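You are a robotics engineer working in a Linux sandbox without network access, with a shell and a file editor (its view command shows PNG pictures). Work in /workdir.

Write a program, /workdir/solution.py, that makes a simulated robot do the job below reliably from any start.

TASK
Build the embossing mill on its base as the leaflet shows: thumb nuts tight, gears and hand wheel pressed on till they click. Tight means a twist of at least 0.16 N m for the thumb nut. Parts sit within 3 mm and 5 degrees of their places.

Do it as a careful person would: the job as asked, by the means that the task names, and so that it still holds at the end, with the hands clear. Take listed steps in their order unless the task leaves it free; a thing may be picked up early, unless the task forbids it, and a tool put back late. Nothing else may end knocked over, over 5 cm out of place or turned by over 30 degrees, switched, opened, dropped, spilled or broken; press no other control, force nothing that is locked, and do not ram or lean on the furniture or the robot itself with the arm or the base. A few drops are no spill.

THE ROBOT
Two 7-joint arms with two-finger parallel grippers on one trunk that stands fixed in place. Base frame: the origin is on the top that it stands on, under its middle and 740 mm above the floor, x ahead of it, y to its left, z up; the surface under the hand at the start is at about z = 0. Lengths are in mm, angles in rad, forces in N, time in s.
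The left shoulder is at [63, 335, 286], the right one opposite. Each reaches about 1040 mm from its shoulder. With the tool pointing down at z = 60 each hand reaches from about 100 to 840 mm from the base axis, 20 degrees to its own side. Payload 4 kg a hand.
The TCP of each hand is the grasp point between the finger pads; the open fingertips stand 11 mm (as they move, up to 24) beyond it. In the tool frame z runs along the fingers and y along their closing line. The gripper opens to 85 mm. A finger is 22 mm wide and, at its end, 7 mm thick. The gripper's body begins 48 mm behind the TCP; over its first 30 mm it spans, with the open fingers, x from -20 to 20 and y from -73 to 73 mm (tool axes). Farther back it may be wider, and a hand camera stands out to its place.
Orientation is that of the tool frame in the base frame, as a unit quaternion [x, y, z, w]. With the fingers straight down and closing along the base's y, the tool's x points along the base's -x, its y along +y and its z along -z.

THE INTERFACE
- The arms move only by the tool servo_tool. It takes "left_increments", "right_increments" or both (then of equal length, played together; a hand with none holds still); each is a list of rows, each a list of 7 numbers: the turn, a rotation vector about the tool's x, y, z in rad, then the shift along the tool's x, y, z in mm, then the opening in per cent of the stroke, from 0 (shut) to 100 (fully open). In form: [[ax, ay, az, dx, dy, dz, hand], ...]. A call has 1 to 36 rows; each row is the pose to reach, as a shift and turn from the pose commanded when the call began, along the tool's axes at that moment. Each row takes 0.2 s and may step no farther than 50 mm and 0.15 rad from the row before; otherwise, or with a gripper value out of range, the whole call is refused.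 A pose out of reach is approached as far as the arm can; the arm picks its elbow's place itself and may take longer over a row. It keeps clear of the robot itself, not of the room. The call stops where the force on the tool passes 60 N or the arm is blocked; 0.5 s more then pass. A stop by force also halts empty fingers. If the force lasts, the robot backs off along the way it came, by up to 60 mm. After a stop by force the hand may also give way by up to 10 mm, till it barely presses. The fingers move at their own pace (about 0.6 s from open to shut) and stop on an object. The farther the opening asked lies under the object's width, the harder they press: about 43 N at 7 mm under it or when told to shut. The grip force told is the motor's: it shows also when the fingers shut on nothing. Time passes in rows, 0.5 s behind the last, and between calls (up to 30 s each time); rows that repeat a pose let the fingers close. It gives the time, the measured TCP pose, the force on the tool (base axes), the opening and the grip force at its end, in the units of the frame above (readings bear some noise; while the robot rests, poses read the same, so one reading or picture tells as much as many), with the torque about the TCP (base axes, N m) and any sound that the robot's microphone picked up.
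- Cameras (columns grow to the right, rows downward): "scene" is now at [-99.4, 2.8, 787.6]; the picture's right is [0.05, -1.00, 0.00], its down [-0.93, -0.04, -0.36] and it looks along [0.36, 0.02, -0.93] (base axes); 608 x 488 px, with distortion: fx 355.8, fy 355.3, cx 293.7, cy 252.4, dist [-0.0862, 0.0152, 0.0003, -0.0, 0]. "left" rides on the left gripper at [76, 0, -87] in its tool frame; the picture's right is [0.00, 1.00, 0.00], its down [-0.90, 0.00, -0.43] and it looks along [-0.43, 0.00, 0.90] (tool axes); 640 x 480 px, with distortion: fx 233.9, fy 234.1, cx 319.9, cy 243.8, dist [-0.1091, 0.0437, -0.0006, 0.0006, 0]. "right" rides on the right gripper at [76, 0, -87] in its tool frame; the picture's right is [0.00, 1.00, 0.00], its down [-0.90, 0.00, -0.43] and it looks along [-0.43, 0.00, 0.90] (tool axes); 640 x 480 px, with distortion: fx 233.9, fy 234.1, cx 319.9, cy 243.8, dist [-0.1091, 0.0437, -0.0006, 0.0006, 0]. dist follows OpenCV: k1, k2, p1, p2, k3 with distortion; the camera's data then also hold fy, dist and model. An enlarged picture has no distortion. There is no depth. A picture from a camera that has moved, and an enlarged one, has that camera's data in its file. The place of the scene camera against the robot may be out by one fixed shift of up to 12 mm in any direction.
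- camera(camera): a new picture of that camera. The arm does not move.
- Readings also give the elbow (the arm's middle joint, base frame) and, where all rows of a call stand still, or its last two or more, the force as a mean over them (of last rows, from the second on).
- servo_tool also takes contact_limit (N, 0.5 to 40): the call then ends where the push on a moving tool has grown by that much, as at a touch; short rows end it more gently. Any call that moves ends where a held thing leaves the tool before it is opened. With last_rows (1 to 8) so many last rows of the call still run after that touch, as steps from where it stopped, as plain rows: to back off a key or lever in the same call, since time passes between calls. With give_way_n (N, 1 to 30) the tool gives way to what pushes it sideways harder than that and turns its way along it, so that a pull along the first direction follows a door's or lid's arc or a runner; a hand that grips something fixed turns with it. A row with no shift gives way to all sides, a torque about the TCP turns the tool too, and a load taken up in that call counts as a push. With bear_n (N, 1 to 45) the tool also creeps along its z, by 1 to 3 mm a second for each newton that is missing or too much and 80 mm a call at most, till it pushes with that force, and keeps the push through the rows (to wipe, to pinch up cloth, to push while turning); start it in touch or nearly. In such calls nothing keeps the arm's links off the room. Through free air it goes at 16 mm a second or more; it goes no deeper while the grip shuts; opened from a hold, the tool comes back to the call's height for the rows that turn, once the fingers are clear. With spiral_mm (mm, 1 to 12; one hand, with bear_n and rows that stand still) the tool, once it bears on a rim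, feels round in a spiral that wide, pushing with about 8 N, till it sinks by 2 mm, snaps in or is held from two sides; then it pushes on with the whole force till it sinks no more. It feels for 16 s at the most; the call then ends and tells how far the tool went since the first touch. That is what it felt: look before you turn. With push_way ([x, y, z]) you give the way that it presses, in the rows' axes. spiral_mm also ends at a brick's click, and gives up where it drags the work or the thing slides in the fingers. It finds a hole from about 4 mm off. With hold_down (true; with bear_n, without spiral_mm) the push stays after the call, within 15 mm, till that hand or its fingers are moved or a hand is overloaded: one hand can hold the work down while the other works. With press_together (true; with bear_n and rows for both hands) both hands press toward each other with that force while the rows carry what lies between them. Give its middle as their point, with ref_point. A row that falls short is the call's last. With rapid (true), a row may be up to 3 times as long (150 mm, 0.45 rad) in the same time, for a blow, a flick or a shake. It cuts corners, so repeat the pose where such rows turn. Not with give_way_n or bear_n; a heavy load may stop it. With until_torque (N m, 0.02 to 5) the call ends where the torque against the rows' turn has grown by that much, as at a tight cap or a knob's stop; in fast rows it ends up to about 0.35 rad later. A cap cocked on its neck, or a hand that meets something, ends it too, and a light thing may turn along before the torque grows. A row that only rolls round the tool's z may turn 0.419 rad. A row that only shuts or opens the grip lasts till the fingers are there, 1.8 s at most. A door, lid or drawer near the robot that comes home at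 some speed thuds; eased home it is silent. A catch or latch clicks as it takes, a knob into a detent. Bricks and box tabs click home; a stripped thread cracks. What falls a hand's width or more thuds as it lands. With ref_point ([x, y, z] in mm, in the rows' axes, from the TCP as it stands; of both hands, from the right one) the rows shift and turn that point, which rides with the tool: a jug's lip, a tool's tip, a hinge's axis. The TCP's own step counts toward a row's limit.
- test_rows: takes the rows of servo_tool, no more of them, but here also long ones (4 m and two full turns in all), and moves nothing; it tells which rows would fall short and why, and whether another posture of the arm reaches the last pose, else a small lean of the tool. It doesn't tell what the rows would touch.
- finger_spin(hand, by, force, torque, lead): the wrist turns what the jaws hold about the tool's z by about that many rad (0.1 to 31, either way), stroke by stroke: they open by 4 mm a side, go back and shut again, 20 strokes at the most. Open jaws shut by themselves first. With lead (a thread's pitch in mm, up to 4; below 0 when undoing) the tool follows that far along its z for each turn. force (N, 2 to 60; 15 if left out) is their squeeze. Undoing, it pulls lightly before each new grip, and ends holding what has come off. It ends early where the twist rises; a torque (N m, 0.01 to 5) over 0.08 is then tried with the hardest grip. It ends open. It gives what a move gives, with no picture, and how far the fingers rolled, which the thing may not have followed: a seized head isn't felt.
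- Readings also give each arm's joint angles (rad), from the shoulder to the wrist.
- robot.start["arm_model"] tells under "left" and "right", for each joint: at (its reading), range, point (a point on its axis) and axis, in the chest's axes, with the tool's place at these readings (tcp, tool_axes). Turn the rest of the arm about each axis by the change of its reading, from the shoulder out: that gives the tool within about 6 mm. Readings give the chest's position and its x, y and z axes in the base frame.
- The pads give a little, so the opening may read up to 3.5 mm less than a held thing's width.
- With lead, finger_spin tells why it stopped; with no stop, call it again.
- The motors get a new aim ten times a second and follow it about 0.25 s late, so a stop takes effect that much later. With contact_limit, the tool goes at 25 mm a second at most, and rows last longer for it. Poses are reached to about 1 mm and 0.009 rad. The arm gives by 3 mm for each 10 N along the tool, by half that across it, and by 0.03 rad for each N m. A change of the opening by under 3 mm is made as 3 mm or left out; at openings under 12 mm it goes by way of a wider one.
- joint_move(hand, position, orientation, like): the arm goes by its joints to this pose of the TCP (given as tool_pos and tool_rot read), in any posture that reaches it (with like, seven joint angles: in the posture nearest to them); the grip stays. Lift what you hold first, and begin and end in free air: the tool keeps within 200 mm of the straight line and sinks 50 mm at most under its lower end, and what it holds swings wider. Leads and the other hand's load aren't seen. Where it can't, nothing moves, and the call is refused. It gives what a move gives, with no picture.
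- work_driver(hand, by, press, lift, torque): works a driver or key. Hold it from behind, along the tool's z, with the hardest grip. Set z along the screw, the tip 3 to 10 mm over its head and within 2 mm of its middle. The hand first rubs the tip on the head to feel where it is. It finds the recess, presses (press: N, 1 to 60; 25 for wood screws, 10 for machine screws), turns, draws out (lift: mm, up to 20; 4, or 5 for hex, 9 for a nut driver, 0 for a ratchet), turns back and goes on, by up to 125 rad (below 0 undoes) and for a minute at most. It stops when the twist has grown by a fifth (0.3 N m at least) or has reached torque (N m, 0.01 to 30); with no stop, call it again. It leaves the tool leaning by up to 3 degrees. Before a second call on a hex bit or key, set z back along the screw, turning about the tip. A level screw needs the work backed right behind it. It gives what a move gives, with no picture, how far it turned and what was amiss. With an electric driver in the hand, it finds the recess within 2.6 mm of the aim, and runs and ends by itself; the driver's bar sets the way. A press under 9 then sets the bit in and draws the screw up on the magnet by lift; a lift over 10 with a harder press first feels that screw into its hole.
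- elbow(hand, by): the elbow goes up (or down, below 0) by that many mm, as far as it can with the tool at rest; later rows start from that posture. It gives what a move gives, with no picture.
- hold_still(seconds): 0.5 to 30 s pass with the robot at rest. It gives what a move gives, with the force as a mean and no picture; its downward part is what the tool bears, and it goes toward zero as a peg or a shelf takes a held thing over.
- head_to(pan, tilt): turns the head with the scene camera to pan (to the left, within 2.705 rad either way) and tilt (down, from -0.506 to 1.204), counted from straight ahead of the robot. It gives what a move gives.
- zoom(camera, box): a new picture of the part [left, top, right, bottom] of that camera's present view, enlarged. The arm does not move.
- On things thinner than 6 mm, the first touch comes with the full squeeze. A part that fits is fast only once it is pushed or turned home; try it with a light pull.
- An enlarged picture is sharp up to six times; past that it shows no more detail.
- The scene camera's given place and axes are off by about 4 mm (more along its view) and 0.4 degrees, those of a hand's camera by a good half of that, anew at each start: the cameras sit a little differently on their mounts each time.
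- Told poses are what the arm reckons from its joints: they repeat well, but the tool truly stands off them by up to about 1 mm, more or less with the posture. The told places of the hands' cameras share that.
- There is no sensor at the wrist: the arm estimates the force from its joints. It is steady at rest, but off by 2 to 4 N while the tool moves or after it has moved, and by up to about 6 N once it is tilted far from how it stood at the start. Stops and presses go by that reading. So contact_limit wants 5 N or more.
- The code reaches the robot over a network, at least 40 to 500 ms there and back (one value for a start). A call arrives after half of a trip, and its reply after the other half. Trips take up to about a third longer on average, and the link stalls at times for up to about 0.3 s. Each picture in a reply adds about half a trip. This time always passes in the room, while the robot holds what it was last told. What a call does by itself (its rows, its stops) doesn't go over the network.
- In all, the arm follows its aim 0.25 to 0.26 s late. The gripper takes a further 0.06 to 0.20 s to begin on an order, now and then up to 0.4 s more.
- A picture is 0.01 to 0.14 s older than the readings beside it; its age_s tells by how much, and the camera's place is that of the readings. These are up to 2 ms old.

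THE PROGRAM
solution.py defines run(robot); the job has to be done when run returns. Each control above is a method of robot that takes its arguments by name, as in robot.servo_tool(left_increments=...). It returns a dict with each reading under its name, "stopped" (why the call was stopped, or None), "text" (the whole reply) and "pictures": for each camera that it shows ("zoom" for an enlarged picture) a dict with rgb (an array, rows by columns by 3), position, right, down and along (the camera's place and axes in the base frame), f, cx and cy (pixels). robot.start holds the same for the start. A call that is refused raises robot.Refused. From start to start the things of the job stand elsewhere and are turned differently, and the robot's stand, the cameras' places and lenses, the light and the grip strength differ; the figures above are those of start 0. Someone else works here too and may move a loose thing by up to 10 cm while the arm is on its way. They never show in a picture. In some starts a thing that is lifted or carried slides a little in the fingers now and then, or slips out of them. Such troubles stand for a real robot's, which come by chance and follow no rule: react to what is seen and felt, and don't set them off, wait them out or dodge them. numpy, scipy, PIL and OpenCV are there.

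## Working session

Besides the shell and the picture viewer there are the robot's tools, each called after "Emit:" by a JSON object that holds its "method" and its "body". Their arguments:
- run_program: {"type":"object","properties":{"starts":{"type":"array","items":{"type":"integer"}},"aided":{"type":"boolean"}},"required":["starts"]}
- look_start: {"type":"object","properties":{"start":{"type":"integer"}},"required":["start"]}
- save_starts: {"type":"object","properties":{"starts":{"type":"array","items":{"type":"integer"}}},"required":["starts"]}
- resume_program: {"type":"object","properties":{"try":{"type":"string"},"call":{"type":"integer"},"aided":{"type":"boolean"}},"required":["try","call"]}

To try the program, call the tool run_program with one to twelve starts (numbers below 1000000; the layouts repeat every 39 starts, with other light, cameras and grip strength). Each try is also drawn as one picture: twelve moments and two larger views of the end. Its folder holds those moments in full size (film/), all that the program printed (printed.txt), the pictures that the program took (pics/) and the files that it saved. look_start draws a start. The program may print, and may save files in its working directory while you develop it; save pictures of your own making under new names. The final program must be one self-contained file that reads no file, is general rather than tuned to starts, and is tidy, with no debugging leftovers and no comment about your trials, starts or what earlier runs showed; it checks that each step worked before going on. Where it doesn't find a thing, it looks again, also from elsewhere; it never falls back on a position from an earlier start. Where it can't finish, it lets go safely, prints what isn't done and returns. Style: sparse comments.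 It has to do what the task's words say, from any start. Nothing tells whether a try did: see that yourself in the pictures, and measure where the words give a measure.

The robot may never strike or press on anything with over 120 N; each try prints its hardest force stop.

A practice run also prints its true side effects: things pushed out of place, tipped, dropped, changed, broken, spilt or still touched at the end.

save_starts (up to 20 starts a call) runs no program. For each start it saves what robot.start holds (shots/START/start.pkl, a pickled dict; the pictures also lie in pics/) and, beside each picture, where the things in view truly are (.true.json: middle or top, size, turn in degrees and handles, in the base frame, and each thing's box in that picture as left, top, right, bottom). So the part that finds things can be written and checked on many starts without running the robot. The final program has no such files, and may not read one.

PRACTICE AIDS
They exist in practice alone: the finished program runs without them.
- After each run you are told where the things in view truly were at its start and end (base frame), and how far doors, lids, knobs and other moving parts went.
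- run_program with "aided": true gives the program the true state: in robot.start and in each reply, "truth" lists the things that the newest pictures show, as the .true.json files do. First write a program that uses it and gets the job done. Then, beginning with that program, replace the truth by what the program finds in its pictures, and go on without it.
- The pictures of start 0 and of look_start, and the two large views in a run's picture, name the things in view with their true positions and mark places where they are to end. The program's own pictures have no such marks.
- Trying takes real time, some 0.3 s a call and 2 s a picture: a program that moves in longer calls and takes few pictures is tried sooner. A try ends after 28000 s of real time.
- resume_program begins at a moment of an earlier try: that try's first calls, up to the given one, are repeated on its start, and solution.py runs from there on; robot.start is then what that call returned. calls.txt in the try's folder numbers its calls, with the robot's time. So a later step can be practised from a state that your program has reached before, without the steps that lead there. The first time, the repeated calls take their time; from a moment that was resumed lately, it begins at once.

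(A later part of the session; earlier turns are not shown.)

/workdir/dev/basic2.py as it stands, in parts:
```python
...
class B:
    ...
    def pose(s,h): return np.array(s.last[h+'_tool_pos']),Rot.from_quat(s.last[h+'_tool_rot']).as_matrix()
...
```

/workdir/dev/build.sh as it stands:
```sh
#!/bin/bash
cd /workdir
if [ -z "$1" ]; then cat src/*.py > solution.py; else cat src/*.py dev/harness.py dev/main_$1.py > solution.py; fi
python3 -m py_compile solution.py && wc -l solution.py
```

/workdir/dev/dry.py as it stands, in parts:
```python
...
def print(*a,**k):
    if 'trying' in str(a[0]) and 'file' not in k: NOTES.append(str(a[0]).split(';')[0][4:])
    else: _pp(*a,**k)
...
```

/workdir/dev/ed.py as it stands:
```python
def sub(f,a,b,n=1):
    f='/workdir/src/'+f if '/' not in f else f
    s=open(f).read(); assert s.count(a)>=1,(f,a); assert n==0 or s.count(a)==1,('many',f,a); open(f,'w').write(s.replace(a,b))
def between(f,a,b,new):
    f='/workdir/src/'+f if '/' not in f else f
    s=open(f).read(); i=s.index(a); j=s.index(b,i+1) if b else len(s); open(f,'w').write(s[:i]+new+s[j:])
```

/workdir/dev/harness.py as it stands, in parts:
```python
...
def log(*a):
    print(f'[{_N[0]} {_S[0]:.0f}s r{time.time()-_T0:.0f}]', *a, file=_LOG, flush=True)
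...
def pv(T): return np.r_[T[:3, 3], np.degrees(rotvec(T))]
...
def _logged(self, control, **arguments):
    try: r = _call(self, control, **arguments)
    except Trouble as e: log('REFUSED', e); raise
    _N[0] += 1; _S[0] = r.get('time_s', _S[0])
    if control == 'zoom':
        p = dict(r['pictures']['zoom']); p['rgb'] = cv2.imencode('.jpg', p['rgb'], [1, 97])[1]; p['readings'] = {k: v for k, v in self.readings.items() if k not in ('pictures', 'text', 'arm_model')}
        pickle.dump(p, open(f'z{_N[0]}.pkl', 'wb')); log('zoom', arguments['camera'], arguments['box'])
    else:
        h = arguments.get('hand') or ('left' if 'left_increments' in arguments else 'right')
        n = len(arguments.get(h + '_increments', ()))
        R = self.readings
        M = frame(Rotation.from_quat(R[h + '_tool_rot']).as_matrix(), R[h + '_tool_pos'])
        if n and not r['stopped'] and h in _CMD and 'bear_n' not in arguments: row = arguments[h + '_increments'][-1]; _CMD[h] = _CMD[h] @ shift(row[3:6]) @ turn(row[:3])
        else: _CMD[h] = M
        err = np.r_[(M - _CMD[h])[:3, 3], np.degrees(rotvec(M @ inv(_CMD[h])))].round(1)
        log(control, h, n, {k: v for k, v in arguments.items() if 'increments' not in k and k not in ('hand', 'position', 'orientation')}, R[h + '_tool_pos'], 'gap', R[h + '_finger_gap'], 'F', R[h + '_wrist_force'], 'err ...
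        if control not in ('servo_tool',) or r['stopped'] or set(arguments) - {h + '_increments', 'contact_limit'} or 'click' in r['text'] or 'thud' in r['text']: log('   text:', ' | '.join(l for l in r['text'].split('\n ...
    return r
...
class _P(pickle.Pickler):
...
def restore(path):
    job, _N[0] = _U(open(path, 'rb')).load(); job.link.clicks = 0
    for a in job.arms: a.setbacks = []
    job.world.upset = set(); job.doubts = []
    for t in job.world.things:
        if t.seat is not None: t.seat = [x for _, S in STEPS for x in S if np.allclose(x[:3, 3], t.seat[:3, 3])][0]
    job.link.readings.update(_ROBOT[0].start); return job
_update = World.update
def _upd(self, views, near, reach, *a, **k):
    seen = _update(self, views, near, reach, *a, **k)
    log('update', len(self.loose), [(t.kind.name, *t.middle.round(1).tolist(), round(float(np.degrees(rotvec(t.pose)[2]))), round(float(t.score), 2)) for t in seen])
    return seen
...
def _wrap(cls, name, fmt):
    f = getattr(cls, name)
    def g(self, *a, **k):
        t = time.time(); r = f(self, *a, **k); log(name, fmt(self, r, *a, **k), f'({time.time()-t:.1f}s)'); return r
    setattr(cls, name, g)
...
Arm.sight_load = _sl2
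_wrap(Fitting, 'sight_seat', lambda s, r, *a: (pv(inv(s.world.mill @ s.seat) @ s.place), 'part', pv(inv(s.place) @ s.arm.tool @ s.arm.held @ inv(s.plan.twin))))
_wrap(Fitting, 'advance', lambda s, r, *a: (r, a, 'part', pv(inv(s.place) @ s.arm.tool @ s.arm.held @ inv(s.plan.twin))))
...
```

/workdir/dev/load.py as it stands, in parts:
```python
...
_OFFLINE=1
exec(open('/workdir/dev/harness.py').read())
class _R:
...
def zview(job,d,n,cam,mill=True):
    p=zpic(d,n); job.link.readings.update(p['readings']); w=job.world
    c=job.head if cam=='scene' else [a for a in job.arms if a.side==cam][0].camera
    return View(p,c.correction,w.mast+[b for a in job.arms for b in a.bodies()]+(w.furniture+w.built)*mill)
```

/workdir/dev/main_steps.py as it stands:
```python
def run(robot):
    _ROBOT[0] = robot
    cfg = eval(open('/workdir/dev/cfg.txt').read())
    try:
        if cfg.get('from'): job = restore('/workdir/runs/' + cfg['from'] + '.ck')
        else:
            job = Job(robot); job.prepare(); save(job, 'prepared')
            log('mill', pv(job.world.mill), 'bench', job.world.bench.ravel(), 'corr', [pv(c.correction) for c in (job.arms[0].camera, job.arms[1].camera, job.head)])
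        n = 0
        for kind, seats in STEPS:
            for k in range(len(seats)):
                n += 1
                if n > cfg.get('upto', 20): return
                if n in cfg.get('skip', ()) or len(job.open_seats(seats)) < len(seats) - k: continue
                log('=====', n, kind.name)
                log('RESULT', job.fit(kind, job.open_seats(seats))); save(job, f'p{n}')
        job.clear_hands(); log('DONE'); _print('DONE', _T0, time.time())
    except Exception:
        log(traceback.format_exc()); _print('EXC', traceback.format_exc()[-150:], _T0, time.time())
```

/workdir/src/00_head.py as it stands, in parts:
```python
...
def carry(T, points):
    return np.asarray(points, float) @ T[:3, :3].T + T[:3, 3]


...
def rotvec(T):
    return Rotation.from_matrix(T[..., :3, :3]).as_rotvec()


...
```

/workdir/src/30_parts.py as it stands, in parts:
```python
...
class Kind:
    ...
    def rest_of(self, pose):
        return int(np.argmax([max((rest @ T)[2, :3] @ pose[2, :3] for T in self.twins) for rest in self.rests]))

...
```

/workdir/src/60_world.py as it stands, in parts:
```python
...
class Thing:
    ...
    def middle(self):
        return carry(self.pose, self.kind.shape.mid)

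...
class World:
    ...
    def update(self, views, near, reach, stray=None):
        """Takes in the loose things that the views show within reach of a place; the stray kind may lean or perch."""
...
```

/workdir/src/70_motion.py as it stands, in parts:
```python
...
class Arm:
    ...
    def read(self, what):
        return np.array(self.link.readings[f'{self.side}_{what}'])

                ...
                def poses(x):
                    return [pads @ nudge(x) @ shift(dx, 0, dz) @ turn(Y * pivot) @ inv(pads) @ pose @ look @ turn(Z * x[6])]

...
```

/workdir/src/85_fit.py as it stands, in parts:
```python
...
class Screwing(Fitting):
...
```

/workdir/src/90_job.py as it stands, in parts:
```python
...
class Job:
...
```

```bash
cd /workdir && cat > dev/surv.py <<'EOF'
exec(open('/workdir/dev/load.py').read())
import re,io
_LOG=io.StringIO()
for d in sys.argv[1:]:
    txt=open(d+'/log.txt').read().split('CKPT prepared')[0]; ns=[int(n) for n in re.findall(r'\[(\d+) [^\]]*\] zoom scene',txt)][3:]
    job=restore(d+'/prepared.ck'); w=job.world; old=w.things; w.things=[]; w.furniture=w.furniture[:1]; t0=time.time()
    new=w.update([zview(job,d,n,'scene') for n in ns],w.mill[:3,3],1000); out=[]
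    for t in new:
        o=[x for x in old if x.kind is t.kind and norm(x.middle-t.middle)<8]
        if not o: out.append(f'NEW {t.kind.name} {t.middle.round()} {t.score:.2f}')
        elif abs(o[0].score-t.score)>0.12: out.append(f'{t.kind.name} {o[0].score:.2f}->{t.score:.2f}')
    out+=[f'LOST {o.kind.name} {o.middle.round()} {o.score:.2f}' for o in old if not any(t.kind is o.kind and norm(o.middle-t.middle)<8 for t in new)]
    print(d,len(ns),len(old),len(new),f'{time.time()-t0:.0f}s',out,'low:',[(t.kind.name[:5],round(float(t.score),2)) for t in new if t.score<1.2],flush=True)
EOF
export OMP_NUM_THREADS=1; (python3 dev/surv.py runs/027_start{0,1,10,11,17,2} > /tmp/d1.txt 2>&1 & python3 dev/surv.py runs/027_start{30,4,5,6,7,9} > /tmp/d2.txt 2>&1; wait; cat /tmp/d1.txt /tmp/d2.txt | cut -c1-420)
```

```text
runs/027_start0 6 20 20 34s ['NEW pressure pad [140. -14.   4.] 1.35', 'LOST pressure pad [131. -12.   4.] 1.62'] low: []
runs/027_start1 6 19 19 30s [] low: [('feed ', 1.15)]
runs/027_start10 6 19 19 30s ['NEW patterned roller [484. 111.  21.] 1.26', 'LOST patterned roller [486.  99.  21.] 1.28'] low: []
runs/027_start11 6 20 20 30s [] low: [('plain', 1.14), ('black', 0.88)]
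runs/027_start17 6 19 19 33s [] low: []
runs/027_start2 6 20 20 29s [] low: [('plain', 1.19), ('feed ', 1.05)]
runs/027_start30 6 18 18 36s ['plain roller 1.11->1.29'] low: []
runs/027_start4 6 20 20 31s [] low: [('feed ', 1.19)]
runs/027_start5 6 19 19 31s ['plain roller 1.05->1.39'] low: []
runs/027_start6 6 18 18 27s ['plain roller 0.94->1.24', 'NEW feed table [506. -22.  27.] 1.02', 'LOST feed table [515. -22.  28.] 1.23'] low: [('feed ', 1.02)]
runs/027_start7 6 19 19 30s [] low: [('patte', 1.09)]
runs/027_start9 6 19 19 30s ['patterned roller 1.36->1.12'] low: [('patte', 1.12)]
```

```bash
cd /workdir && grep -h -o -E ".{80}(leant|hardest).{160}" runs/027_start4/log.txt | sort | uniq -c | sort -rn | head -3; grep -h "text:" runs/027_start9/log.txt | sed -n '3p;20p' | cut -c1-700; ls runs/027_start9 | grep -v "^z" | head -40
```

```text
[158 354s r731]    text: left joints allow a turn about the tool's z of: [5.061, -3.142] | the left tool went since the first touch: [-1.1, 0.4, -26.9] | stopped in row 3 (left hand): it sank and bears again, or is held from two sides; the commanded pose is now the measured one
[286 1083s r1800]    text: fingers rolled: 12.566 | strokes: 6
calls.txt
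film
film.png
log.txt
p1.ck
p10.ck
p11.ck
p12.ck
p13.ck
p14.ck
p15.ck
p16.ck
p17.ck
p18.ck
p19.ck
p2.ck
p20.ck
p3.ck
p4.ck
p5.ck
p6.ck
p7.ck
p8.ck
p9.ck
pics
prepared.ck
printed.txt
solution.py
```

```bash
cd /workdir && grep -h -i -E "lean|hardest" runs/027_start4/log.txt runs/027_start4/printed.txt runs/027_start4/calls.txt | cut -c1-400 | head -5; du -sh runs; df -h /workdir | tail -1
```

```text
[375 1475s r2509]    text: right joints allow a turn about the tool's z of: [5.585, -2.967] | hardest press of base, trunk or arm so far: 42 N
[376 1476s r2525]    text: right joints allow a turn about the tool's z of: [5.585, -2.967] | heard: snap | hardest press of base, trunk or arm so far: 42 N
1.5G	runs
/dev/vda        252G  3.0G   79G   4% /
```

```bash
cd /workdir && cat > /tmp/e4.py <<'EOF'
exec(open('/workdir/dev/ed.py').read())
f='/workdir/dev/harness.py'
sub(f,"    _N[0] += 1; _S[0] = r.get('time_s', _S[0])\n","""    _N[0] += 1; _S[0] = r.get('time_s', _S[0])
    hard = [l for l in r.get('text', '').split('\\n') if 'hardest' in l]
    if hard and hard != _CMD.get('hard'): _CMD['hard'] = hard; log('PRINT', 'LEAN', hard[0][-8:])
    if _N[0] > _CMD.get('cap', 1e9) or time.time() > _CMD.get('tcap', 1e18): raise RuntimeError('CAP')
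""")
sub(f,"_wrap(Fitting, 'sight_seat'","""_sh = Job.shove
def _sh2(job, t): log('PRINT', 'SHOVE', t.middle); return _sh(job, t)
Job.shove = _sh2
_se = Job.search
def _se2(job, *a): log('PRINT', 'SEARCH'); return _se(job, *a)
Job.search = _se2
_ts = Screwing.take_square
def _ts2(f): log('PRINT', 'SQUARE', pv(inv(f.arm.held))); return _ts(f)
Screwing.take_square = _ts2
_wrap(Fitting, 'sight_seat'""")
sub(f,"log('update', len(self.loose), [(t.kind.name, *t.middle.round(1).tolist(), round(float(np.degrees(rotvec(t.pose)[2]))), round(float(t.score), 2)) for t in seen])",
"log('update', len(self.loose), 'STRAY' * bool(a and a[0]), [(t.kind.name, *t.middle.round(1).tolist(), round(float(np.degrees(np.arctan2(t.pose[1, 0], t.pose[0, 0])))), f'r{t.kind.rest_of(t.pose)}t{np.degrees(np.arccos(np.clip(t.pose[2, 2], -1, 1))):.0f}', round(float(t.score), 2)) for t in seen])")
sub(f,"    seen = _update(self, views","    if '_OFFLINE' not in globals(): _P(open(f'w{_N[0]}.ck', 'wb')).dump((self, near, reach, a))\n    seen = _update(self, views")
sub('/workdir/dev/main_steps.py',"log('=====', n, kind.name)","log('=====', n, kind.name); _CMD.update(cap=_N[0] + cfg.get('cap', 220), tcap=min(time.time() + cfg.get('tcap', 1500), _T0 + cfg.get('total', 7200)), step=n, cfg=cfg, drops=0)")
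EOF
python3 /tmp/e4.py; cat > dev/hook.py <<'EOF'
# practice only: lets go of the part at a random point of some carries, to exercise the recovery
_play = Arm.play; _RNG = np.random.default_rng(int(time.time() * 1000) % 2**31 + os.getpid())
def _play2(arm, poses, opening=None, settle=0, **o):
    cfg = _CMD.get('cfg', {}); poses = list(poses)
    if arm.load is not None and settle == 2 and not o and len(poses) > 3 and _CMD['drops'] < 1 and _CMD['step'] in cfg.get('dropsteps', range(21)) and _RNG.random() < cfg.get('drop', 0):
        _CMD['drops'] += 1
        k = 1 + int(_RNG.random() ** cfg.get('early', 1.5) * min(len(poses) - 2, 30)); steps = [inv(arm.tool) @ T for T in poses[:k + 2]]
        rows = [np.r_[rotvec(T), T[:3, 3], min(arm.gap + 14, 85) / 0.85 if i >= k else max(arm.opening, 0) / 0.85] for i, T in enumerate(steps)]
        arm.link('servo_tool', **{f'{arm.side}_increments': rows + rows[-1:] * 2})
        log('PRINT', f'DROP {k}/{len(poses)}', carry(inv(arm.world.mill) @ arm.tool @ arm.held, arm.load.kind.shape.mid).round())
        return _play(arm, [], contact_limit=40)
    return _play(arm, poses, opening, settle, **o)
Arm.play = _play2
EOF
echo "dict(drop=0.3)" > dev/cfg.txt; dev/build.sh steps; export OMP_NUM_THREADS=1; timeout 200 python3 dev/dry.py 13
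```

```text
2108 solution.py
13 65s 426sim c4 c4 feed:l feed:l side:l side:r plai:rr21(8s) whit:r whit:l patt:l blac:lr10 blac:lt45r12 pres:l pres:lt10 top:l thum:l thum:lt10 thum:r thum:rt10 yell:rt76 blue:rt66(8s) hand:rt65(9s)
```

Emit:
{"method": "run_program", "body": {"starts": [13,14,15,16,18,19,21,22,23,24,25,26]}}

```text
start 13: the program ran to its end; ended at 351 s after 91 calls; force stops 0; side effects: none; picture: runs/028_start13/film.png
truly, at the start (base frame, mm): side cheek middle [216.0, -84.0, 20.0], turned -142.0 degrees; side cheek middle [221.0, 227.0, 20.0], turned -9.0 degrees; white bearing middle [366.0, 529.0, 20.0], turned -92.0 degrees; white bearing middle [130.0, 113.0, 20.0], turned -38.0 degrees; black bearing middle [301.0, 211.0, 9.0], turned 141.0 degrees; black bearing middle [106.0, 421.0, 9.0], turned -127.0 degrees; pressure pad middle [550.0, 418.0, 4.0], turned 116.0 degrees; pressure pad middle [213.0, 482.0, 4.0], turned 167.0 degrees; feed table middle [426.0, 236.0, 28.0], turned -101.0 degrees; feed table middle [358.0, 437.0, 28.0], turned 21.0 degrees; plain roller middle [383.0, 53.0, 22.0], turned -175.0 degrees; patterned roller middle [455.0, 62.0, 22.0], turned -177.0 degrees; top bridge middle [406.0, -229.0, 16.0], turned -89.0 degrees; thumb nut middle [268.0, -283.0, 9.0], turned -93.0 degrees; thumb nut middle [273.0, -447.0, 9.0], turned -68.0 degrees; thumb nut middle [322.0, -320.0, 9.0], turned -5.0 degrees
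truly, at the end (base frame, mm): side cheek middle [216.0, -84.0, 20.0], turned -142.0 degrees; side cheek middle [221.0, 227.0, 20.0], turned -9.0 degrees; white bearing middle [366.0, 529.0, 20.0], turned -92.0 degrees; white bearing middle [131.0, 114.0, 20.0], turned -38.0 degrees; black bearing middle [301.0, 211.0, 9.0], turned 141.0 degrees; black bearing middle [106.0, 421.0, 9.0], turned -127.0 degrees; pressure pad middle [550.0, 418.0, 4.0], turned 116.0 degrees; pressure pad middle [213.0, 482.0, 4.0], turned 167.0 degrees; feed table middle [298.0, 61.0, 42.0], turned -90.0 degrees; feed table middle [21.0, 102.0, 28.0], turned -39.0 degrees; plain roller middle [383.0, 53.0, 22.0], turned -175.0 degrees; patterned roller middle [455.0, 62.0, 22.0], turned -177.0 degrees; top bridge middle [406.0, -229.0, 16.0], turned -89.0 degrees; thumb nut middle [268.0, -283.0, 9.0], turned -93.0 degrees; thumb nut middle [273.0, -447.0, 9.0], turned -68.0 degrees; thumb nut middle [322.0, -320.0, 9.0], turned -5.0 degrees
EXC ): raise RuntimeError('CAP')
                                                                             ^^^^^^^^^^^^^^^^^^^^^^^^^
RuntimeError: CAP
 1798849368.0085254 1798851395.3714943

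start 14: the program ran to its end; ended at 1948 s after 684 calls; force stops 0; side effects: mill nut1 on the floor; mill nut3 on the floor; picture: runs/028_start14/film.png
truly, at the start (base frame, mm): side cheek middle [183.0, 54.0, 20.0], turned -147.0 degrees; side cheek middle [120.0, 141.0, 20.0], turned -174.0 degrees; white bearing middle [303.0, 339.0, 20.0], turned 6.0 degrees; white bearing middle [389.0, 446.0, 20.0], turned -147.0 degrees; black bearing middle [294.0, 470.0, 9.0], turned 161.0 degrees; black bearing middle [166.0, 334.0, 9.0], turned 40.0 degrees; pressure pad middle [617.0, 405.0, 4.0], turned -132.0 degrees; pressure pad middle [508.0, 438.0, 4.0], turned 12.0 degrees; feed table middle [452.0, 280.0, 28.0], turned -54.0 degrees; feed table middle [282.0, 624.0, 28.0], turned 74.0 degrees; plain roller middle [418.0, 91.0, 22.0], turned -176.0 degrees; patterned roller middle [490.0, 99.0, 22.0], turned -178.0 degrees; top bridge middle [473.0, -146.0, 16.0], turned 82.0 degrees; thumb nut middle [271.0, -65.0, 9.0], turned 44.0 degrees; thumb nut middle [253.0, -259.0, 9.0], turned -128.0 degrees; thumb nut middle [345.0, -270.0, 9.0], turned -87.0 degrees
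truly, at the end (base frame, mm): side cheek middle [298.0, 179.0, 34.0], turned 90.0 degrees; side cheek middle [298.0, 40.0, 34.0], turned -89.0 degrees; white bearing middle [294.0, 256.0, 10.0], turned 124.0 degrees; white bearing middle [297.0, 40.0, 74.0], turned -90.0 degrees; black bearing middle [298.0, 180.0, 93.0], turned -90.0 degrees; black bearing middle [297.0, 40.0, 103.0], turned 90.0 degrees; pressure pad middle [297.0, 40.0, 116.0], turned -90.0 degrees; pressure pad middle [298.0, 180.0, 105.0], turned 89.0 degrees; feed table middle [348.0, 110.0, 42.0], turned -90.0 degrees; feed table middle [248.0, 110.0, 42.0], turned 90.0 degrees; plain roller middle [298.0, 95.0, 54.0], turned 180.0 degrees; patterned roller middle [298.0, 105.0, 89.0], turned 169.0 degrees; top bridge middle [468.0, -146.0, 16.0], turned 81.0 degrees; thumb nut middle [328.0, 180.0, 137.0], turned 44.0 degrees; thumb nut middle [328.0, 40.0, 137.0], turned -87.0 degrees; blue gear middle [181.0, -90.0, 6.0], turned 176.0 degrees
EXC le "solution.py", line 1960, in fit
    raise Hopeless(f'the {kind.name} could not be fitted')
<run_path>.Hopeless: the thumb nut could not be fitted
 1798849349.3039608 1798853547.2004533

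start 15: the program ran to its end; ended at 2507 s after 704 calls; force stops 0; side effects: none; picture: runs/028_start15/film.png
truly, at the start (base frame, mm): side cheek middle [130.0, -38.0, 20.0], turned 15.0 degrees; side cheek middle [221.0, -2.0, 20.0], turned 14.0 degrees; white bearing middle [151.0, 111.0, 20.0], turned -76.0 degrees; white bearing middle [341.0, 78.0, 20.0], turned -103.0 degrees; black bearing middle [312.0, -17.0, 9.0], turned -167.0 degrees; black bearing middle [149.0, 206.0, 9.0], turned -49.0 degrees; pressure pad middle [512.0, 310.0, 4.0], turned 100.0 degrees; pressure pad middle [372.0, 226.0, 4.0], turned 55.0 degrees; feed table middle [443.0, -20.0, 28.0], turned -86.0 degrees; feed table middle [535.0, 147.0, 28.0], turned -20.0 degrees; plain roller middle [426.0, -207.0, 22.0], turned -174.0 degrees; patterned roller middle [498.0, -197.0, 22.0], turned -175.0 degrees; top bridge middle [513.0, -561.0, 16.0], turned 152.0 degrees; thumb nut middle [316.0, -516.0, 9.0], turned -58.0 degrees; thumb nut middle [137.0, -230.0, 9.0], turned 108.0 degrees; thumb nut middle [186.0, -271.0, 9.0], turned 76.0 degrees
truly, at the end (base frame, mm): side cheek middle [298.0, -260.0, 34.0], turned -90.0 degrees; side cheek middle [298.0, -119.0, 34.0], turned -90.0 degrees; white bearing middle [299.0, -260.0, 74.0], turned -90.0 degrees; white bearing middle [314.0, -5.0, 10.0], turned 139.0 degrees; black bearing middle [299.0, -260.0, 103.0], turned 90.0 degrees; black bearing middle [299.0, -120.0, 92.0], turned -90.0 degrees; pressure pad middle [510.0, 315.0, 4.0], turned 99.0 degrees; pressure pad middle [299.0, -120.0, 105.0], turned 90.0 degrees; feed table middle [348.0, -189.0, 42.0], turned -89.0 degrees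; feed table middle [248.0, -190.0, 42.0], turned -89.0 degrees; plain roller middle [298.0, -203.0, 54.0], turned -176.0 degrees; patterned roller middle [299.0, -196.0, 89.0], turned 170.0 degrees; top bridge middle [298.0, -189.0, 127.0], turned 90.0 degrees; thumb nut middle [328.0, -120.0, 137.0], turned -55.0 degrees; thumb nut middle [268.0, -260.0, 137.0], turned 109.0 degrees; thumb nut middle [328.0, -260.0, 137.0], turned 77.0 degrees
DONE 1798849333.8054874 1798854309.5767689

start 16: the program ran to its end; ended at 484 s after 108 calls; force stops 0; side effects: none; picture: runs/028_start16/film.png
truly, at the start (base frame, mm): side cheek middle [413.0, 41.0, 20.0], turned 86.0 degrees; side cheek middle [147.0, -77.0, 20.0], turned -109.0 degrees; white bearing middle [109.0, 114.0, 20.0], turned -116.0 degrees; white bearing middle [159.0, 362.0, 20.0], turned -173.0 degrees; black bearing middle [406.0, 102.0, 9.0], turned -96.0 degrees; black bearing middle [391.0, 227.0, 9.0], turned 60.0 degrees; pressure pad middle [265.0, 85.0, 4.0], turned -112.0 degrees; pressure pad middle [330.0, 320.0, 4.0], turned 115.0 degrees; feed table middle [506.0, 68.0, 28.0], turned -90.0 degrees; feed table middle [524.0, 241.0, 28.0], turned 88.0 degrees; plain roller middle [431.0, -105.0, 22.0], turned 179.0 degrees; patterned roller middle [504.0, -104.0, 22.0], turned 177.0 degrees; top bridge middle [392.0, -402.0, 16.0], turned 80.0 degrees; thumb nut middle [248.0, -447.0, 9.0], turned 157.0 degrees; thumb nut middle [268.0, -201.0, 9.0], turned 96.0 degrees; thumb nut middle [555.0, -412.0, 9.0], turned -113.0 degrees
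truly, at the end (base frame, mm): side cheek middle [413.0, 44.0, 20.0], turned 84.0 degrees; side cheek middle [147.0, -77.0, 20.0], turned -109.0 degrees; white bearing middle [109.0, 114.0, 20.0], turned -116.0 degrees; white bearing middle [159.0, 362.0, 20.0], turned -173.0 degrees; black bearing middle [406.0, 102.0, 9.0], turned -96.0 degrees; black bearing middle [391.0, 227.0, 9.0], turned 60.0 degrees; pressure pad middle [265.0, 85.0, 4.0], turned -112.0 degrees; pressure pad middle [330.0, 320.0, 4.0], turned 115.0 degrees; feed table middle [293.0, -85.0, 42.0], turned 91.0 degrees; feed table middle [349.0, -90.0, 42.0], turned 90.0 degrees; plain roller middle [431.0, -105.0, 22.0], turned 180.0 degrees; patterned roller middle [504.0, -104.0, 22.0], turned 177.0 degrees; top bridge middle [392.0, -402.0, 16.0], turned 80.0 degrees; thumb nut middle [268.0, -201.0, 9.0], turned 96.0 degrees; thumb nut middle [555.0, -412.0, 9.0], turned -113.0 degrees; thumb nut middle [415.0, -263.0, 9.0], turned 14.0 degrees
EXC ): raise RuntimeError('CAP')
                                                                             ^^^^^^^^^^^^^^^^^^^^^^^^^
RuntimeError: CAP
 1798849348.961137 1798852357.5497735

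start 18: the program ran to its end; ended at 1459 s after 442 calls; force stops 0; side effects: none; picture: runs/028_start18/film.png
truly, at the start (base frame, mm): side cheek middle [199.0, -180.0, 20.0], turned 168.0 degrees; side cheek middle [110.0, -9.0, 20.0], turned -76.0 degrees; white bearing middle [362.0, -61.0, 20.0], turned 98.0 degrees; white bearing middle [598.0, 129.0, 20.0], turned -135.0 degrees; black bearing middle [288.0, 12.0, 9.0], turned -70.0 degrees; black bearing middle [391.0, 54.0, 9.0], turned -89.0 degrees; pressure pad middle [388.0, 161.0, 4.0], turned -147.0 degrees; pressure pad middle [118.0, 111.0, 4.0], turned 96.0 degrees; feed table middle [490.0, -16.0, 28.0], turned -98.0 degrees; feed table middle [428.0, 259.0, 28.0], turned 165.0 degrees; plain roller middle [420.0, -221.0, 22.0], turned -168.0 degrees; patterned roller middle [491.0, -204.0, 22.0], turned -170.0 degrees; top bridge middle [571.0, -553.0, 16.0], turned 153.0 degrees; thumb nut middle [330.0, -350.0, 9.0], turned -75.0 degrees; thumb nut middle [215.0, -409.0, 9.0], turned 132.0 degrees; thumb nut middle [255.0, -521.0, 9.0], turned -150.0 degrees
truly, at the end (base frame, mm): 
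EXC ): raise RuntimeError('CAP')
                                                                             ^^^^^^^^^^^^^^^^^^^^^^^^^
RuntimeError: CAP
 1798849333.1041462 1798852995.000225

start 19: the program ran to its end; ended at 553 s after 216 calls; force stops 0; side effects: none; picture: runs/028_start19/film.png
truly, at the start (base frame, mm): side cheek middle [227.0, 181.0, 20.0], turned -179.0 degrees; side cheek middle [163.0, 423.0, 20.0], turned 38.0 degrees; white bearing middle [37.0, 187.0, 20.0], turned 153.0 degrees; white bearing middle [264.0, 326.0, 20.0], turned 83.0 degrees; black bearing middle [339.0, 122.0, 9.0], turned -33.0 degrees; black bearing middle [113.0, -59.0, 9.0], turned 21.0 degrees; pressure pad middle [373.0, 284.0, 4.0], turned 68.0 degrees; pressure pad middle [494.0, 243.0, 4.0], turned -59.0 degrees; feed table middle [423.0, 117.0, 28.0], turned -82.0 degrees; feed table middle [551.0, 409.0, 28.0], turned 14.0 degrees; plain roller middle [369.0, -69.0, 22.0], turned -179.0 degrees; patterned roller middle [442.0, -66.0, 22.0], turned 179.0 degrees; top bridge middle [542.0, -370.0, 16.0], turned 169.0 degrees; thumb nut middle [240.0, -149.0, 9.0], turned 127.0 degrees; thumb nut middle [85.0, -222.0, 9.0], turned 119.0 degrees; thumb nut middle [199.0, -543.0, 9.0], turned 83.0 degrees
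truly, at the end (base frame, mm): side cheek middle [248.0, -111.0, 34.0], turned -90.0 degrees; side cheek middle [163.0, 423.0, 20.0], turned 38.0 degrees; white bearing middle [248.0, -110.0, 77.0], turned 90.0 degrees; white bearing middle [248.0, 30.0, 63.0], turned 90.0 degrees; black bearing middle [248.0, -110.0, 106.0], turned -90.0 degrees; black bearing middle [109.0, -19.0, 9.0], turned 29.0 degrees; pressure pad middle [373.0, 284.0, 4.0], turned 68.0 degrees; pressure pad middle [494.0, 243.0, 4.0], turned -59.0 degrees; feed table middle [298.0, -40.0, 42.0], turned -90.0 degrees; feed table middle [198.0, -40.0, 42.0], turned -90.0 degrees; plain roller middle [248.0, -53.0, 44.0], turned 154.0 degrees; patterned roller middle [248.0, -43.0, 90.0], turned 87.0 degrees; top bridge middle [542.0, -370.0, 16.0], turned 169.0 degrees; thumb nut middle [240.0, -149.0, 9.0], turned 127.0 degrees; thumb nut middle [85.0, -222.0, 9.0], turned 119.0 degrees; thumb nut middle [433.0, -473.0, 9.0], turned -88.0 degrees
EXC lution.py", line 1820, in shove
    raise Hopeless(f'no hand can take the {thing.kind.name}')
<run_path>.Hopeless: no hand can take the black bearing
 1798849371.2168941 1798851026.3987904

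start 21: the program ran to its end; ended at 2034 s after 721 calls; force stops 0; side effects: none; picture: runs/028_start21/film.png
truly, at the start (base frame, mm): side cheek middle [139.0, 94.0, 20.0], turned 57.0 degrees; side cheek middle [147.0, -254.0, 20.0], turned -165.0 degrees; white bearing middle [92.0, -126.0, 20.0], turned 17.0 degrees; white bearing middle [287.0, 98.0, 20.0], turned -64.0 degrees; black bearing middle [259.0, 10.0, 9.0], turned -164.0 degrees; black bearing middle [402.0, 110.0, 9.0], turned 96.0 degrees; pressure pad middle [204.0, 264.0, 4.0], turned 151.0 degrees; pressure pad middle [330.0, 196.0, 4.0], turned -33.0 degrees; feed table middle [457.0, 3.0, 28.0], turned -120.0 degrees; feed table middle [519.0, 145.0, 28.0], turned 85.0 degrees; plain roller middle [419.0, -201.0, 22.0], turned 174.0 degrees; patterned roller middle [492.0, -206.0, 22.0], turned 172.0 degrees; top bridge middle [535.0, -494.0, 16.0], turned 178.0 degrees; thumb nut middle [214.0, -321.0, 9.0], turned 4.0 degrees; thumb nut middle [319.0, -358.0, 9.0], turned -20.0 degrees; thumb nut middle [280.0, -560.0, 9.0], turned -103.0 degrees
truly, at the end (base frame, mm): side cheek middle [298.0, -119.0, 34.0], turned -90.0 degrees; side cheek middle [298.0, -260.0, 34.0], turned 90.0 degrees; white bearing middle [298.0, -119.0, 74.0], turned 90.0 degrees; white bearing middle [298.0, -260.0, 74.0], turned 90.0 degrees; black bearing middle [299.0, -260.0, 103.0], turned 90.0 degrees; black bearing middle [298.0, -119.0, 103.0], turned -90.0 degrees; pressure pad middle [319.0, 179.0, 10.0], turned 143.0 degrees; pressure pad middle [298.0, -119.0, 115.0], turned -90.0 degrees; feed table middle [248.0, -190.0, 42.0], turned -90.0 degrees;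 feed table middle [348.0, -190.0, 42.0], turned 90.0 degrees; plain roller middle [298.0, -203.0, 54.0], turned -180.0 degrees; patterned roller middle [298.0, -194.0, 93.0], turned 176.0 degrees; top bridge middle [299.0, -190.0, 132.0], turned 90.0 degrees; thumb nut middle [328.0, -120.0, 137.0], turned 11.0 degrees; thumb nut middle [268.0, -120.0, 137.0], turned -18.0 degrees; thumb nut middle [407.0, -269.0, 9.0], turned -128.0 degrees
DONE 1798849333.623899 1798854047.611484

start 22: the program ran to its end; ended at 478 s after 105 calls; force stops 0; side effects: none; picture: runs/028_start22/film.png
truly, at the start (base frame, mm): side cheek middle [199.0, 454.0, 20.0], turned 17.0 degrees; side cheek middle [364.0, 376.0, 20.0], turned 14.0 degrees; white bearing middle [372.0, 499.0, 20.0], turned -32.0 degrees; white bearing middle [202.0, 244.0, 20.0], turned -62.0 degrees; black bearing middle [363.0, 245.0, 9.0], turned -49.0 degrees; black bearing middle [226.0, 313.0, 9.0], turned -99.0 degrees; pressure pad middle [264.0, 456.0, 4.0], turned -7.0 degrees; pressure pad middle [618.0, 388.0, 4.0], turned 1.0 degrees; feed table middle [503.0, 310.0, 28.0], turned -90.0 degrees; feed table middle [487.0, 514.0, 28.0], turned 153.0 degrees; plain roller middle [415.0, -17.0, 22.0], turned -176.0 degrees; patterned roller middle [487.0, -9.0, 22.0], turned -177.0 degrees; top bridge middle [566.0, -194.0, 16.0], turned 7.0 degrees; thumb nut middle [259.0, -108.0, 9.0], turned -13.0 degrees; thumb nut middle [435.0, -377.0, 9.0], turned -63.0 degrees; thumb nut middle [349.0, -348.0, 9.0], turned -177.0 degrees
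truly, at the end (base frame, mm): side cheek middle [199.0, 454.0, 20.0], turned 17.0 degrees; side cheek middle [364.0, 376.0, 20.0], turned 14.0 degrees; white bearing middle [372.0, 499.0, 20.0], turned -32.0 degrees; white bearing middle [202.0, 244.0, 20.0], turned -62.0 degrees; black bearing middle [363.0, 245.0, 9.0], turned -49.0 degrees; black bearing middle [226.0, 313.0, 9.0], turned -99.0 degrees; pressure pad middle [264.0, 456.0, 4.0], turned -7.0 degrees; pressure pad middle [618.0, 388.0, 4.0], turned 1.0 degrees; feed table middle [348.0, 110.0, 42.0], turned -90.0 degrees; feed table middle [519.0, 176.0, 28.0], turned 85.0 degrees; plain roller middle [415.0, -17.0, 22.0], turned -176.0 degrees; patterned roller middle [487.0, -9.0, 22.0], turned -177.0 degrees; top bridge middle [566.0, -194.0, 16.0], turned 7.0 degrees; thumb nut middle [259.0, -108.0, 9.0], turned -13.0 degrees; thumb nut middle [435.0, -377.0, 9.0], turned -63.0 degrees; thumb nut middle [349.0, -348.0, 9.0], turned -177.0 degrees
EXC ): raise RuntimeError('CAP')
                                                                             ^^^^^^^^^^^^^^^^^^^^^^^^^
RuntimeError: CAP
 1798849351.9328277 1798852328.4708898

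start 23: the program ran to its end; ended at 761 s after 305 calls; force stops 0; side effects: none; picture: runs/028_start23/film.png
truly, at the start (base frame, mm): side cheek middle [361.0, 135.0, 20.0], turned 118.0 degrees; side cheek middle [442.0, 177.0, 20.0], turned -169.0 degrees; white bearing middle [534.0, 333.0, 20.0], turned -86.0 degrees; white bearing middle [231.0, 417.0, 20.0], turned 14.0 degrees; black bearing middle [92.0, 96.0, 9.0], turned 20.0 degrees; black bearing middle [274.0, 264.0, 9.0], turned 92.0 degrees; pressure pad middle [203.0, 183.0, 4.0], turned -175.0 degrees; pressure pad middle [325.0, 361.0, 4.0], turned 7.0 degrees; feed table middle [503.0, 210.0, 28.0], turned -90.0 degrees; feed table middle [525.0, 428.0, 28.0], turned -29.0 degrees; plain roller middle [437.0, -5.0, 22.0], turned -175.0 degrees; patterned roller middle [509.0, 4.0, 22.0], turned -177.0 degrees; top bridge middle [472.0, -253.0, 16.0], turned -88.0 degrees; thumb nut middle [95.0, -35.0, 9.0], turned 91.0 degrees; thumb nut middle [197.0, -285.0, 9.0], turned 100.0 degrees; thumb nut middle [314.0, -199.0, 9.0], turned -153.0 degrees
truly, at the end (base frame, mm): side cheek middle [298.0, 81.0, 34.0], turned 90.0 degrees; side cheek middle [298.0, -60.0, 34.0], turned -90.0 degrees; white bearing middle [299.0, 80.0, 74.0], turned -90.0 degrees; white bearing middle [298.0, -61.0, 74.0], turned 90.0 degrees; black bearing middle [298.0, 80.0, 103.0], turned 89.0 degrees; black bearing middle [297.0, -60.0, 103.0], turned 90.0 degrees; pressure pad middle [299.0, 80.0, 116.0], turned -91.0 degrees; pressure pad middle [349.0, 37.0, 73.0], turned 167.0 degrees; feed table middle [248.0, 10.0, 42.0], turned -90.0 degrees; feed table middle [349.0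, 10.0, 42.0], turned -90.0 degrees; plain roller middle [298.0, -4.0, 54.0], turned 0.0 degrees; patterned roller middle [298.0, 5.0, 93.0], turned 180.0 degrees; top bridge middle [472.0, -253.0, 16.0], turned -88.0 degrees; thumb nut middle [95.0, -35.0, 9.0], turned 91.0 degrees; thumb nut middle [197.0, -285.0, 9.0], turned 100.0 degrees; thumb nut middle [314.0, -199.0, 9.0], turned -153.0 degrees
EXC olution.py", line 1820, in shove
    raise Hopeless(f'no hand can take the {thing.kind.name}')
<run_path>.Hopeless: no hand can take the pressure pad
 1798849348.8031974 1798851490.6413038

start 24: the program ran to its end; ended at 543 s after 123 calls; force stops 0; side effects: none; picture: runs/028_start24/film.png
truly, at the start (base frame, mm): side cheek middle [382.0, 341.0, 20.0], turned -131.0 degrees; side cheek middle [465.0, 415.0, 20.0], turned -88.0 degrees; white bearing middle [136.0, 460.0, 20.0], turned -71.0 degrees; white bearing middle [306.0, 483.0, 20.0], turned 179.0 degrees; black bearing middle [135.0, 50.0, 9.0], turned 127.0 degrees; black bearing middle [243.0, 375.0, 9.0], turned -117.0 degrees; pressure pad middle [620.0, 452.0, 4.0], turned -147.0 degrees; pressure pad middle [152.0, 235.0, 4.0], turned -65.0 degrees; feed table middle [471.0, 267.0, 28.0], turned -91.0 degrees; feed table middle [448.0, 556.0, 28.0], turned -114.0 degrees; plain roller middle [424.0, 94.0, 22.0], turned -174.0 degrees; patterned roller middle [496.0, 104.0, 22.0], turned -175.0 degrees; top bridge middle [451.0, -217.0, 16.0], turned -79.0 degrees; thumb nut middle [336.0, -283.0, 9.0], turned 74.0 degrees; thumb nut middle [387.0, -84.0, 9.0], turned 163.0 degrees; thumb nut middle [297.0, -210.0, 9.0], turned -175.0 degrees
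truly, at the end (base frame, mm): side cheek middle [382.0, 341.0, 20.0], turned -131.0 degrees; side cheek middle [465.0, 415.0, 20.0], turned -88.0 degrees; white bearing middle [136.0, 460.0, 20.0], turned -71.0 degrees; white bearing middle [306.0, 483.0, 20.0], turned 179.0 degrees; black bearing middle [135.0, 50.0, 9.0], turned 127.0 degrees; black bearing middle [243.0, 375.0, 9.0], turned -117.0 degrees; pressure pad middle [620.0, 452.0, 4.0], turned -147.0 degrees; pressure pad middle [152.0, 235.0, 4.0], turned -65.0 degrees; feed table middle [397.0, 496.0, 52.0], turned 47.0 degrees; feed table middle [348.0, 110.0, 42.0], turned -91.0 degrees; plain roller middle [424.0, 94.0, 22.0], turned -175.0 degrees; patterned roller middle [496.0, 104.0, 22.0], turned -175.0 degrees; top bridge middle [451.0, -217.0, 16.0], turned -79.0 degrees; thumb nut middle [336.0, -283.0, 9.0], turned 74.0 degrees; thumb nut middle [387.0, -84.0, 9.0], turned 163.0 degrees; thumb nut middle [297.0, -210.0, 9.0], turned -175.0 degrees
EXC ): raise RuntimeError('CAP')
                                                                             ^^^^^^^^^^^^^^^^^^^^^^^^^
RuntimeError: CAP
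 1798849369.6866426 1798852385.182885

start 25: the program ran to its end; ended at 1023 s after 290 calls; force stops 0; side effects: none; picture: runs/028_start25/film.png
truly, at the start (base frame, mm): side cheek middle [104.0, -36.0, 20.0], turned -129.0 degrees; side cheek middle [60.0, 195.0, 20.0], turned 100.0 degrees; white bearing middle [170.0, 494.0, 20.0], turned 119.0 degrees; white bearing middle [116.0, 104.0, 20.0], turned 110.0 degrees; black bearing middle [230.0, 399.0, 9.0], turned 118.0 degrees; black bearing middle [159.0, 262.0, 9.0], turned 170.0 degrees; pressure pad middle [409.0, 245.0, 4.0], turned -92.0 degrees; pressure pad middle [437.0, 337.0, 4.0], turned 100.0 degrees; feed table middle [281.0, 205.0, 28.0], turned 36.0 degrees; feed table middle [477.0, 449.0, 28.0], turned -66.0 degrees; plain roller middle [374.0, 10.0, 22.0], turned -167.0 degrees; patterned roller middle [444.0, 29.0, 22.0], turned -168.0 degrees; top bridge middle [448.0, -293.0, 16.0], turned 58.0 degrees; thumb nut middle [323.0, -208.0, 9.0], turned 65.0 degrees; thumb nut middle [225.0, -54.0, 9.0], turned 77.0 degrees; thumb nut middle [39.0, -144.0, 9.0], turned 169.0 degrees
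truly, at the end (base frame, mm): side cheek middle [82.0, -59.0, 10.0], turned -93.0 degrees; side cheek middle [249.0, 131.0, 34.0], turned -90.0 degrees; white bearing middle [248.0, -10.0, 64.0], turned 90.0 degrees; white bearing middle [248.0, 130.0, 77.0], turned 90.0 degrees; black bearing middle [230.0, 399.0, 9.0], turned 118.0 degrees; black bearing middle [159.0, 262.0, 9.0], turned 170.0 degrees; pressure pad middle [412.0, 230.0, 4.0], turned -79.0 degrees; pressure pad middle [437.0, 337.0, 4.0], turned 100.0 degrees; feed table middle [298.0, 60.0, 42.0], turned 90.0 degrees; feed table middle [198.0, 61.0, 42.0], turned 90.0 degrees; plain roller middle [250.0, 45.0, 38.0], turned -179.0 degrees; patterned roller middle [366.0, 42.0, 16.0], turned 178.0 degrees; top bridge middle [448.0, -293.0, 16.0], turned 58.0 degrees; thumb nut middle [323.0, -208.0, 9.0], turned 65.0 degrees; thumb nut middle [225.0, -54.0, 9.0], turned 77.0 degrees; thumb nut middle [39.0, -144.0, 9.0], turned 169.0 degrees
EXC ution.py", line 1960, in fit
    raise Hopeless(f'the {kind.name} could not be fitted')
<run_path>.Hopeless: the patterned roller could not be fitted
 1798849333.102474 1798852836.4914336

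start 26: the program ran to its end; ended at 498 s after 93 calls; force stops 0; side effects: none; picture: runs/028_start26/film.png
truly, at the start (base frame, mm): side cheek middle [294.0, 178.0, 20.0], turned 80.0 degrees; side cheek middle [324.0, 441.0, 20.0], turned 15.0 degrees; white bearing middle [257.0, 536.0, 20.0], turned 175.0 degrees; white bearing middle [297.0, 338.0, 20.0], turned -62.0 degrees; black bearing middle [377.0, 412.0, 9.0], turned 178.0 degrees; black bearing middle [173.0, 419.0, 9.0], turned -30.0 degrees; pressure pad middle [156.0, 232.0, 4.0], turned 8.0 degrees; pressure pad middle [589.0, 314.0, 4.0], turned -71.0 degrees; feed table middle [448.0, 263.0, 28.0], turned -87.0 degrees; feed table middle [523.0, 495.0, 28.0], turned -140.0 degrees; plain roller middle [373.0, 49.0, 22.0], turned -178.0 degrees; patterned roller middle [446.0, 55.0, 22.0], turned -179.0 degrees; top bridge middle [291.0, -251.0, 16.0], turned -180.0 degrees; thumb nut middle [483.0, -198.0, 9.0], turned -1.0 degrees; thumb nut middle [350.0, -146.0, 9.0], turned -161.0 degrees; thumb nut middle [320.0, -74.0, 9.0], turned -115.0 degrees
truly, at the end (base frame, mm): side cheek middle [294.0, 178.0, 20.0], turned 80.0 degrees; side cheek middle [324.0, 441.0, 20.0], turned 15.0 degrees; white bearing middle [257.0, 536.0, 20.0], turned 175.0 degrees; white bearing middle [297.0, 338.0, 20.0], turned -62.0 degrees; black bearing middle [377.0, 412.0, 9.0], turned 178.0 degrees; black bearing middle [173.0, 419.0, 9.0], turned -30.0 degrees; pressure pad middle [156.0, 232.0, 4.0], turned 8.0 degrees; pressure pad middle [589.0, 314.0, 4.0], turned -71.0 degrees; feed table middle [298.0, 60.0, 42.0], turned -90.0 degrees; feed table middle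 [423.0, 108.0, 36.0], turned -95.0 degrees; plain roller middle [373.0, 49.0, 22.0], turned 157.0 degrees; patterned roller middle [445.0, 55.0, 22.0], turned 14.0 degrees; top bridge middle [291.0, -251.0, 16.0], turned -180.0 degrees; thumb nut middle [483.0, -198.0, 9.0], turned -1.0 degrees; thumb nut middle [350.0, -146.0, 9.0], turned -161.0 degrees; thumb nut middle [320.0, -74.0, 9.0], turned -115.0 degrees
EXC ): raise RuntimeError('CAP')
                                                                             ^^^^^^^^^^^^^^^^^^^^^^^^^
RuntimeError: CAP
 1798849369.3619137 1798852663.6425657
```

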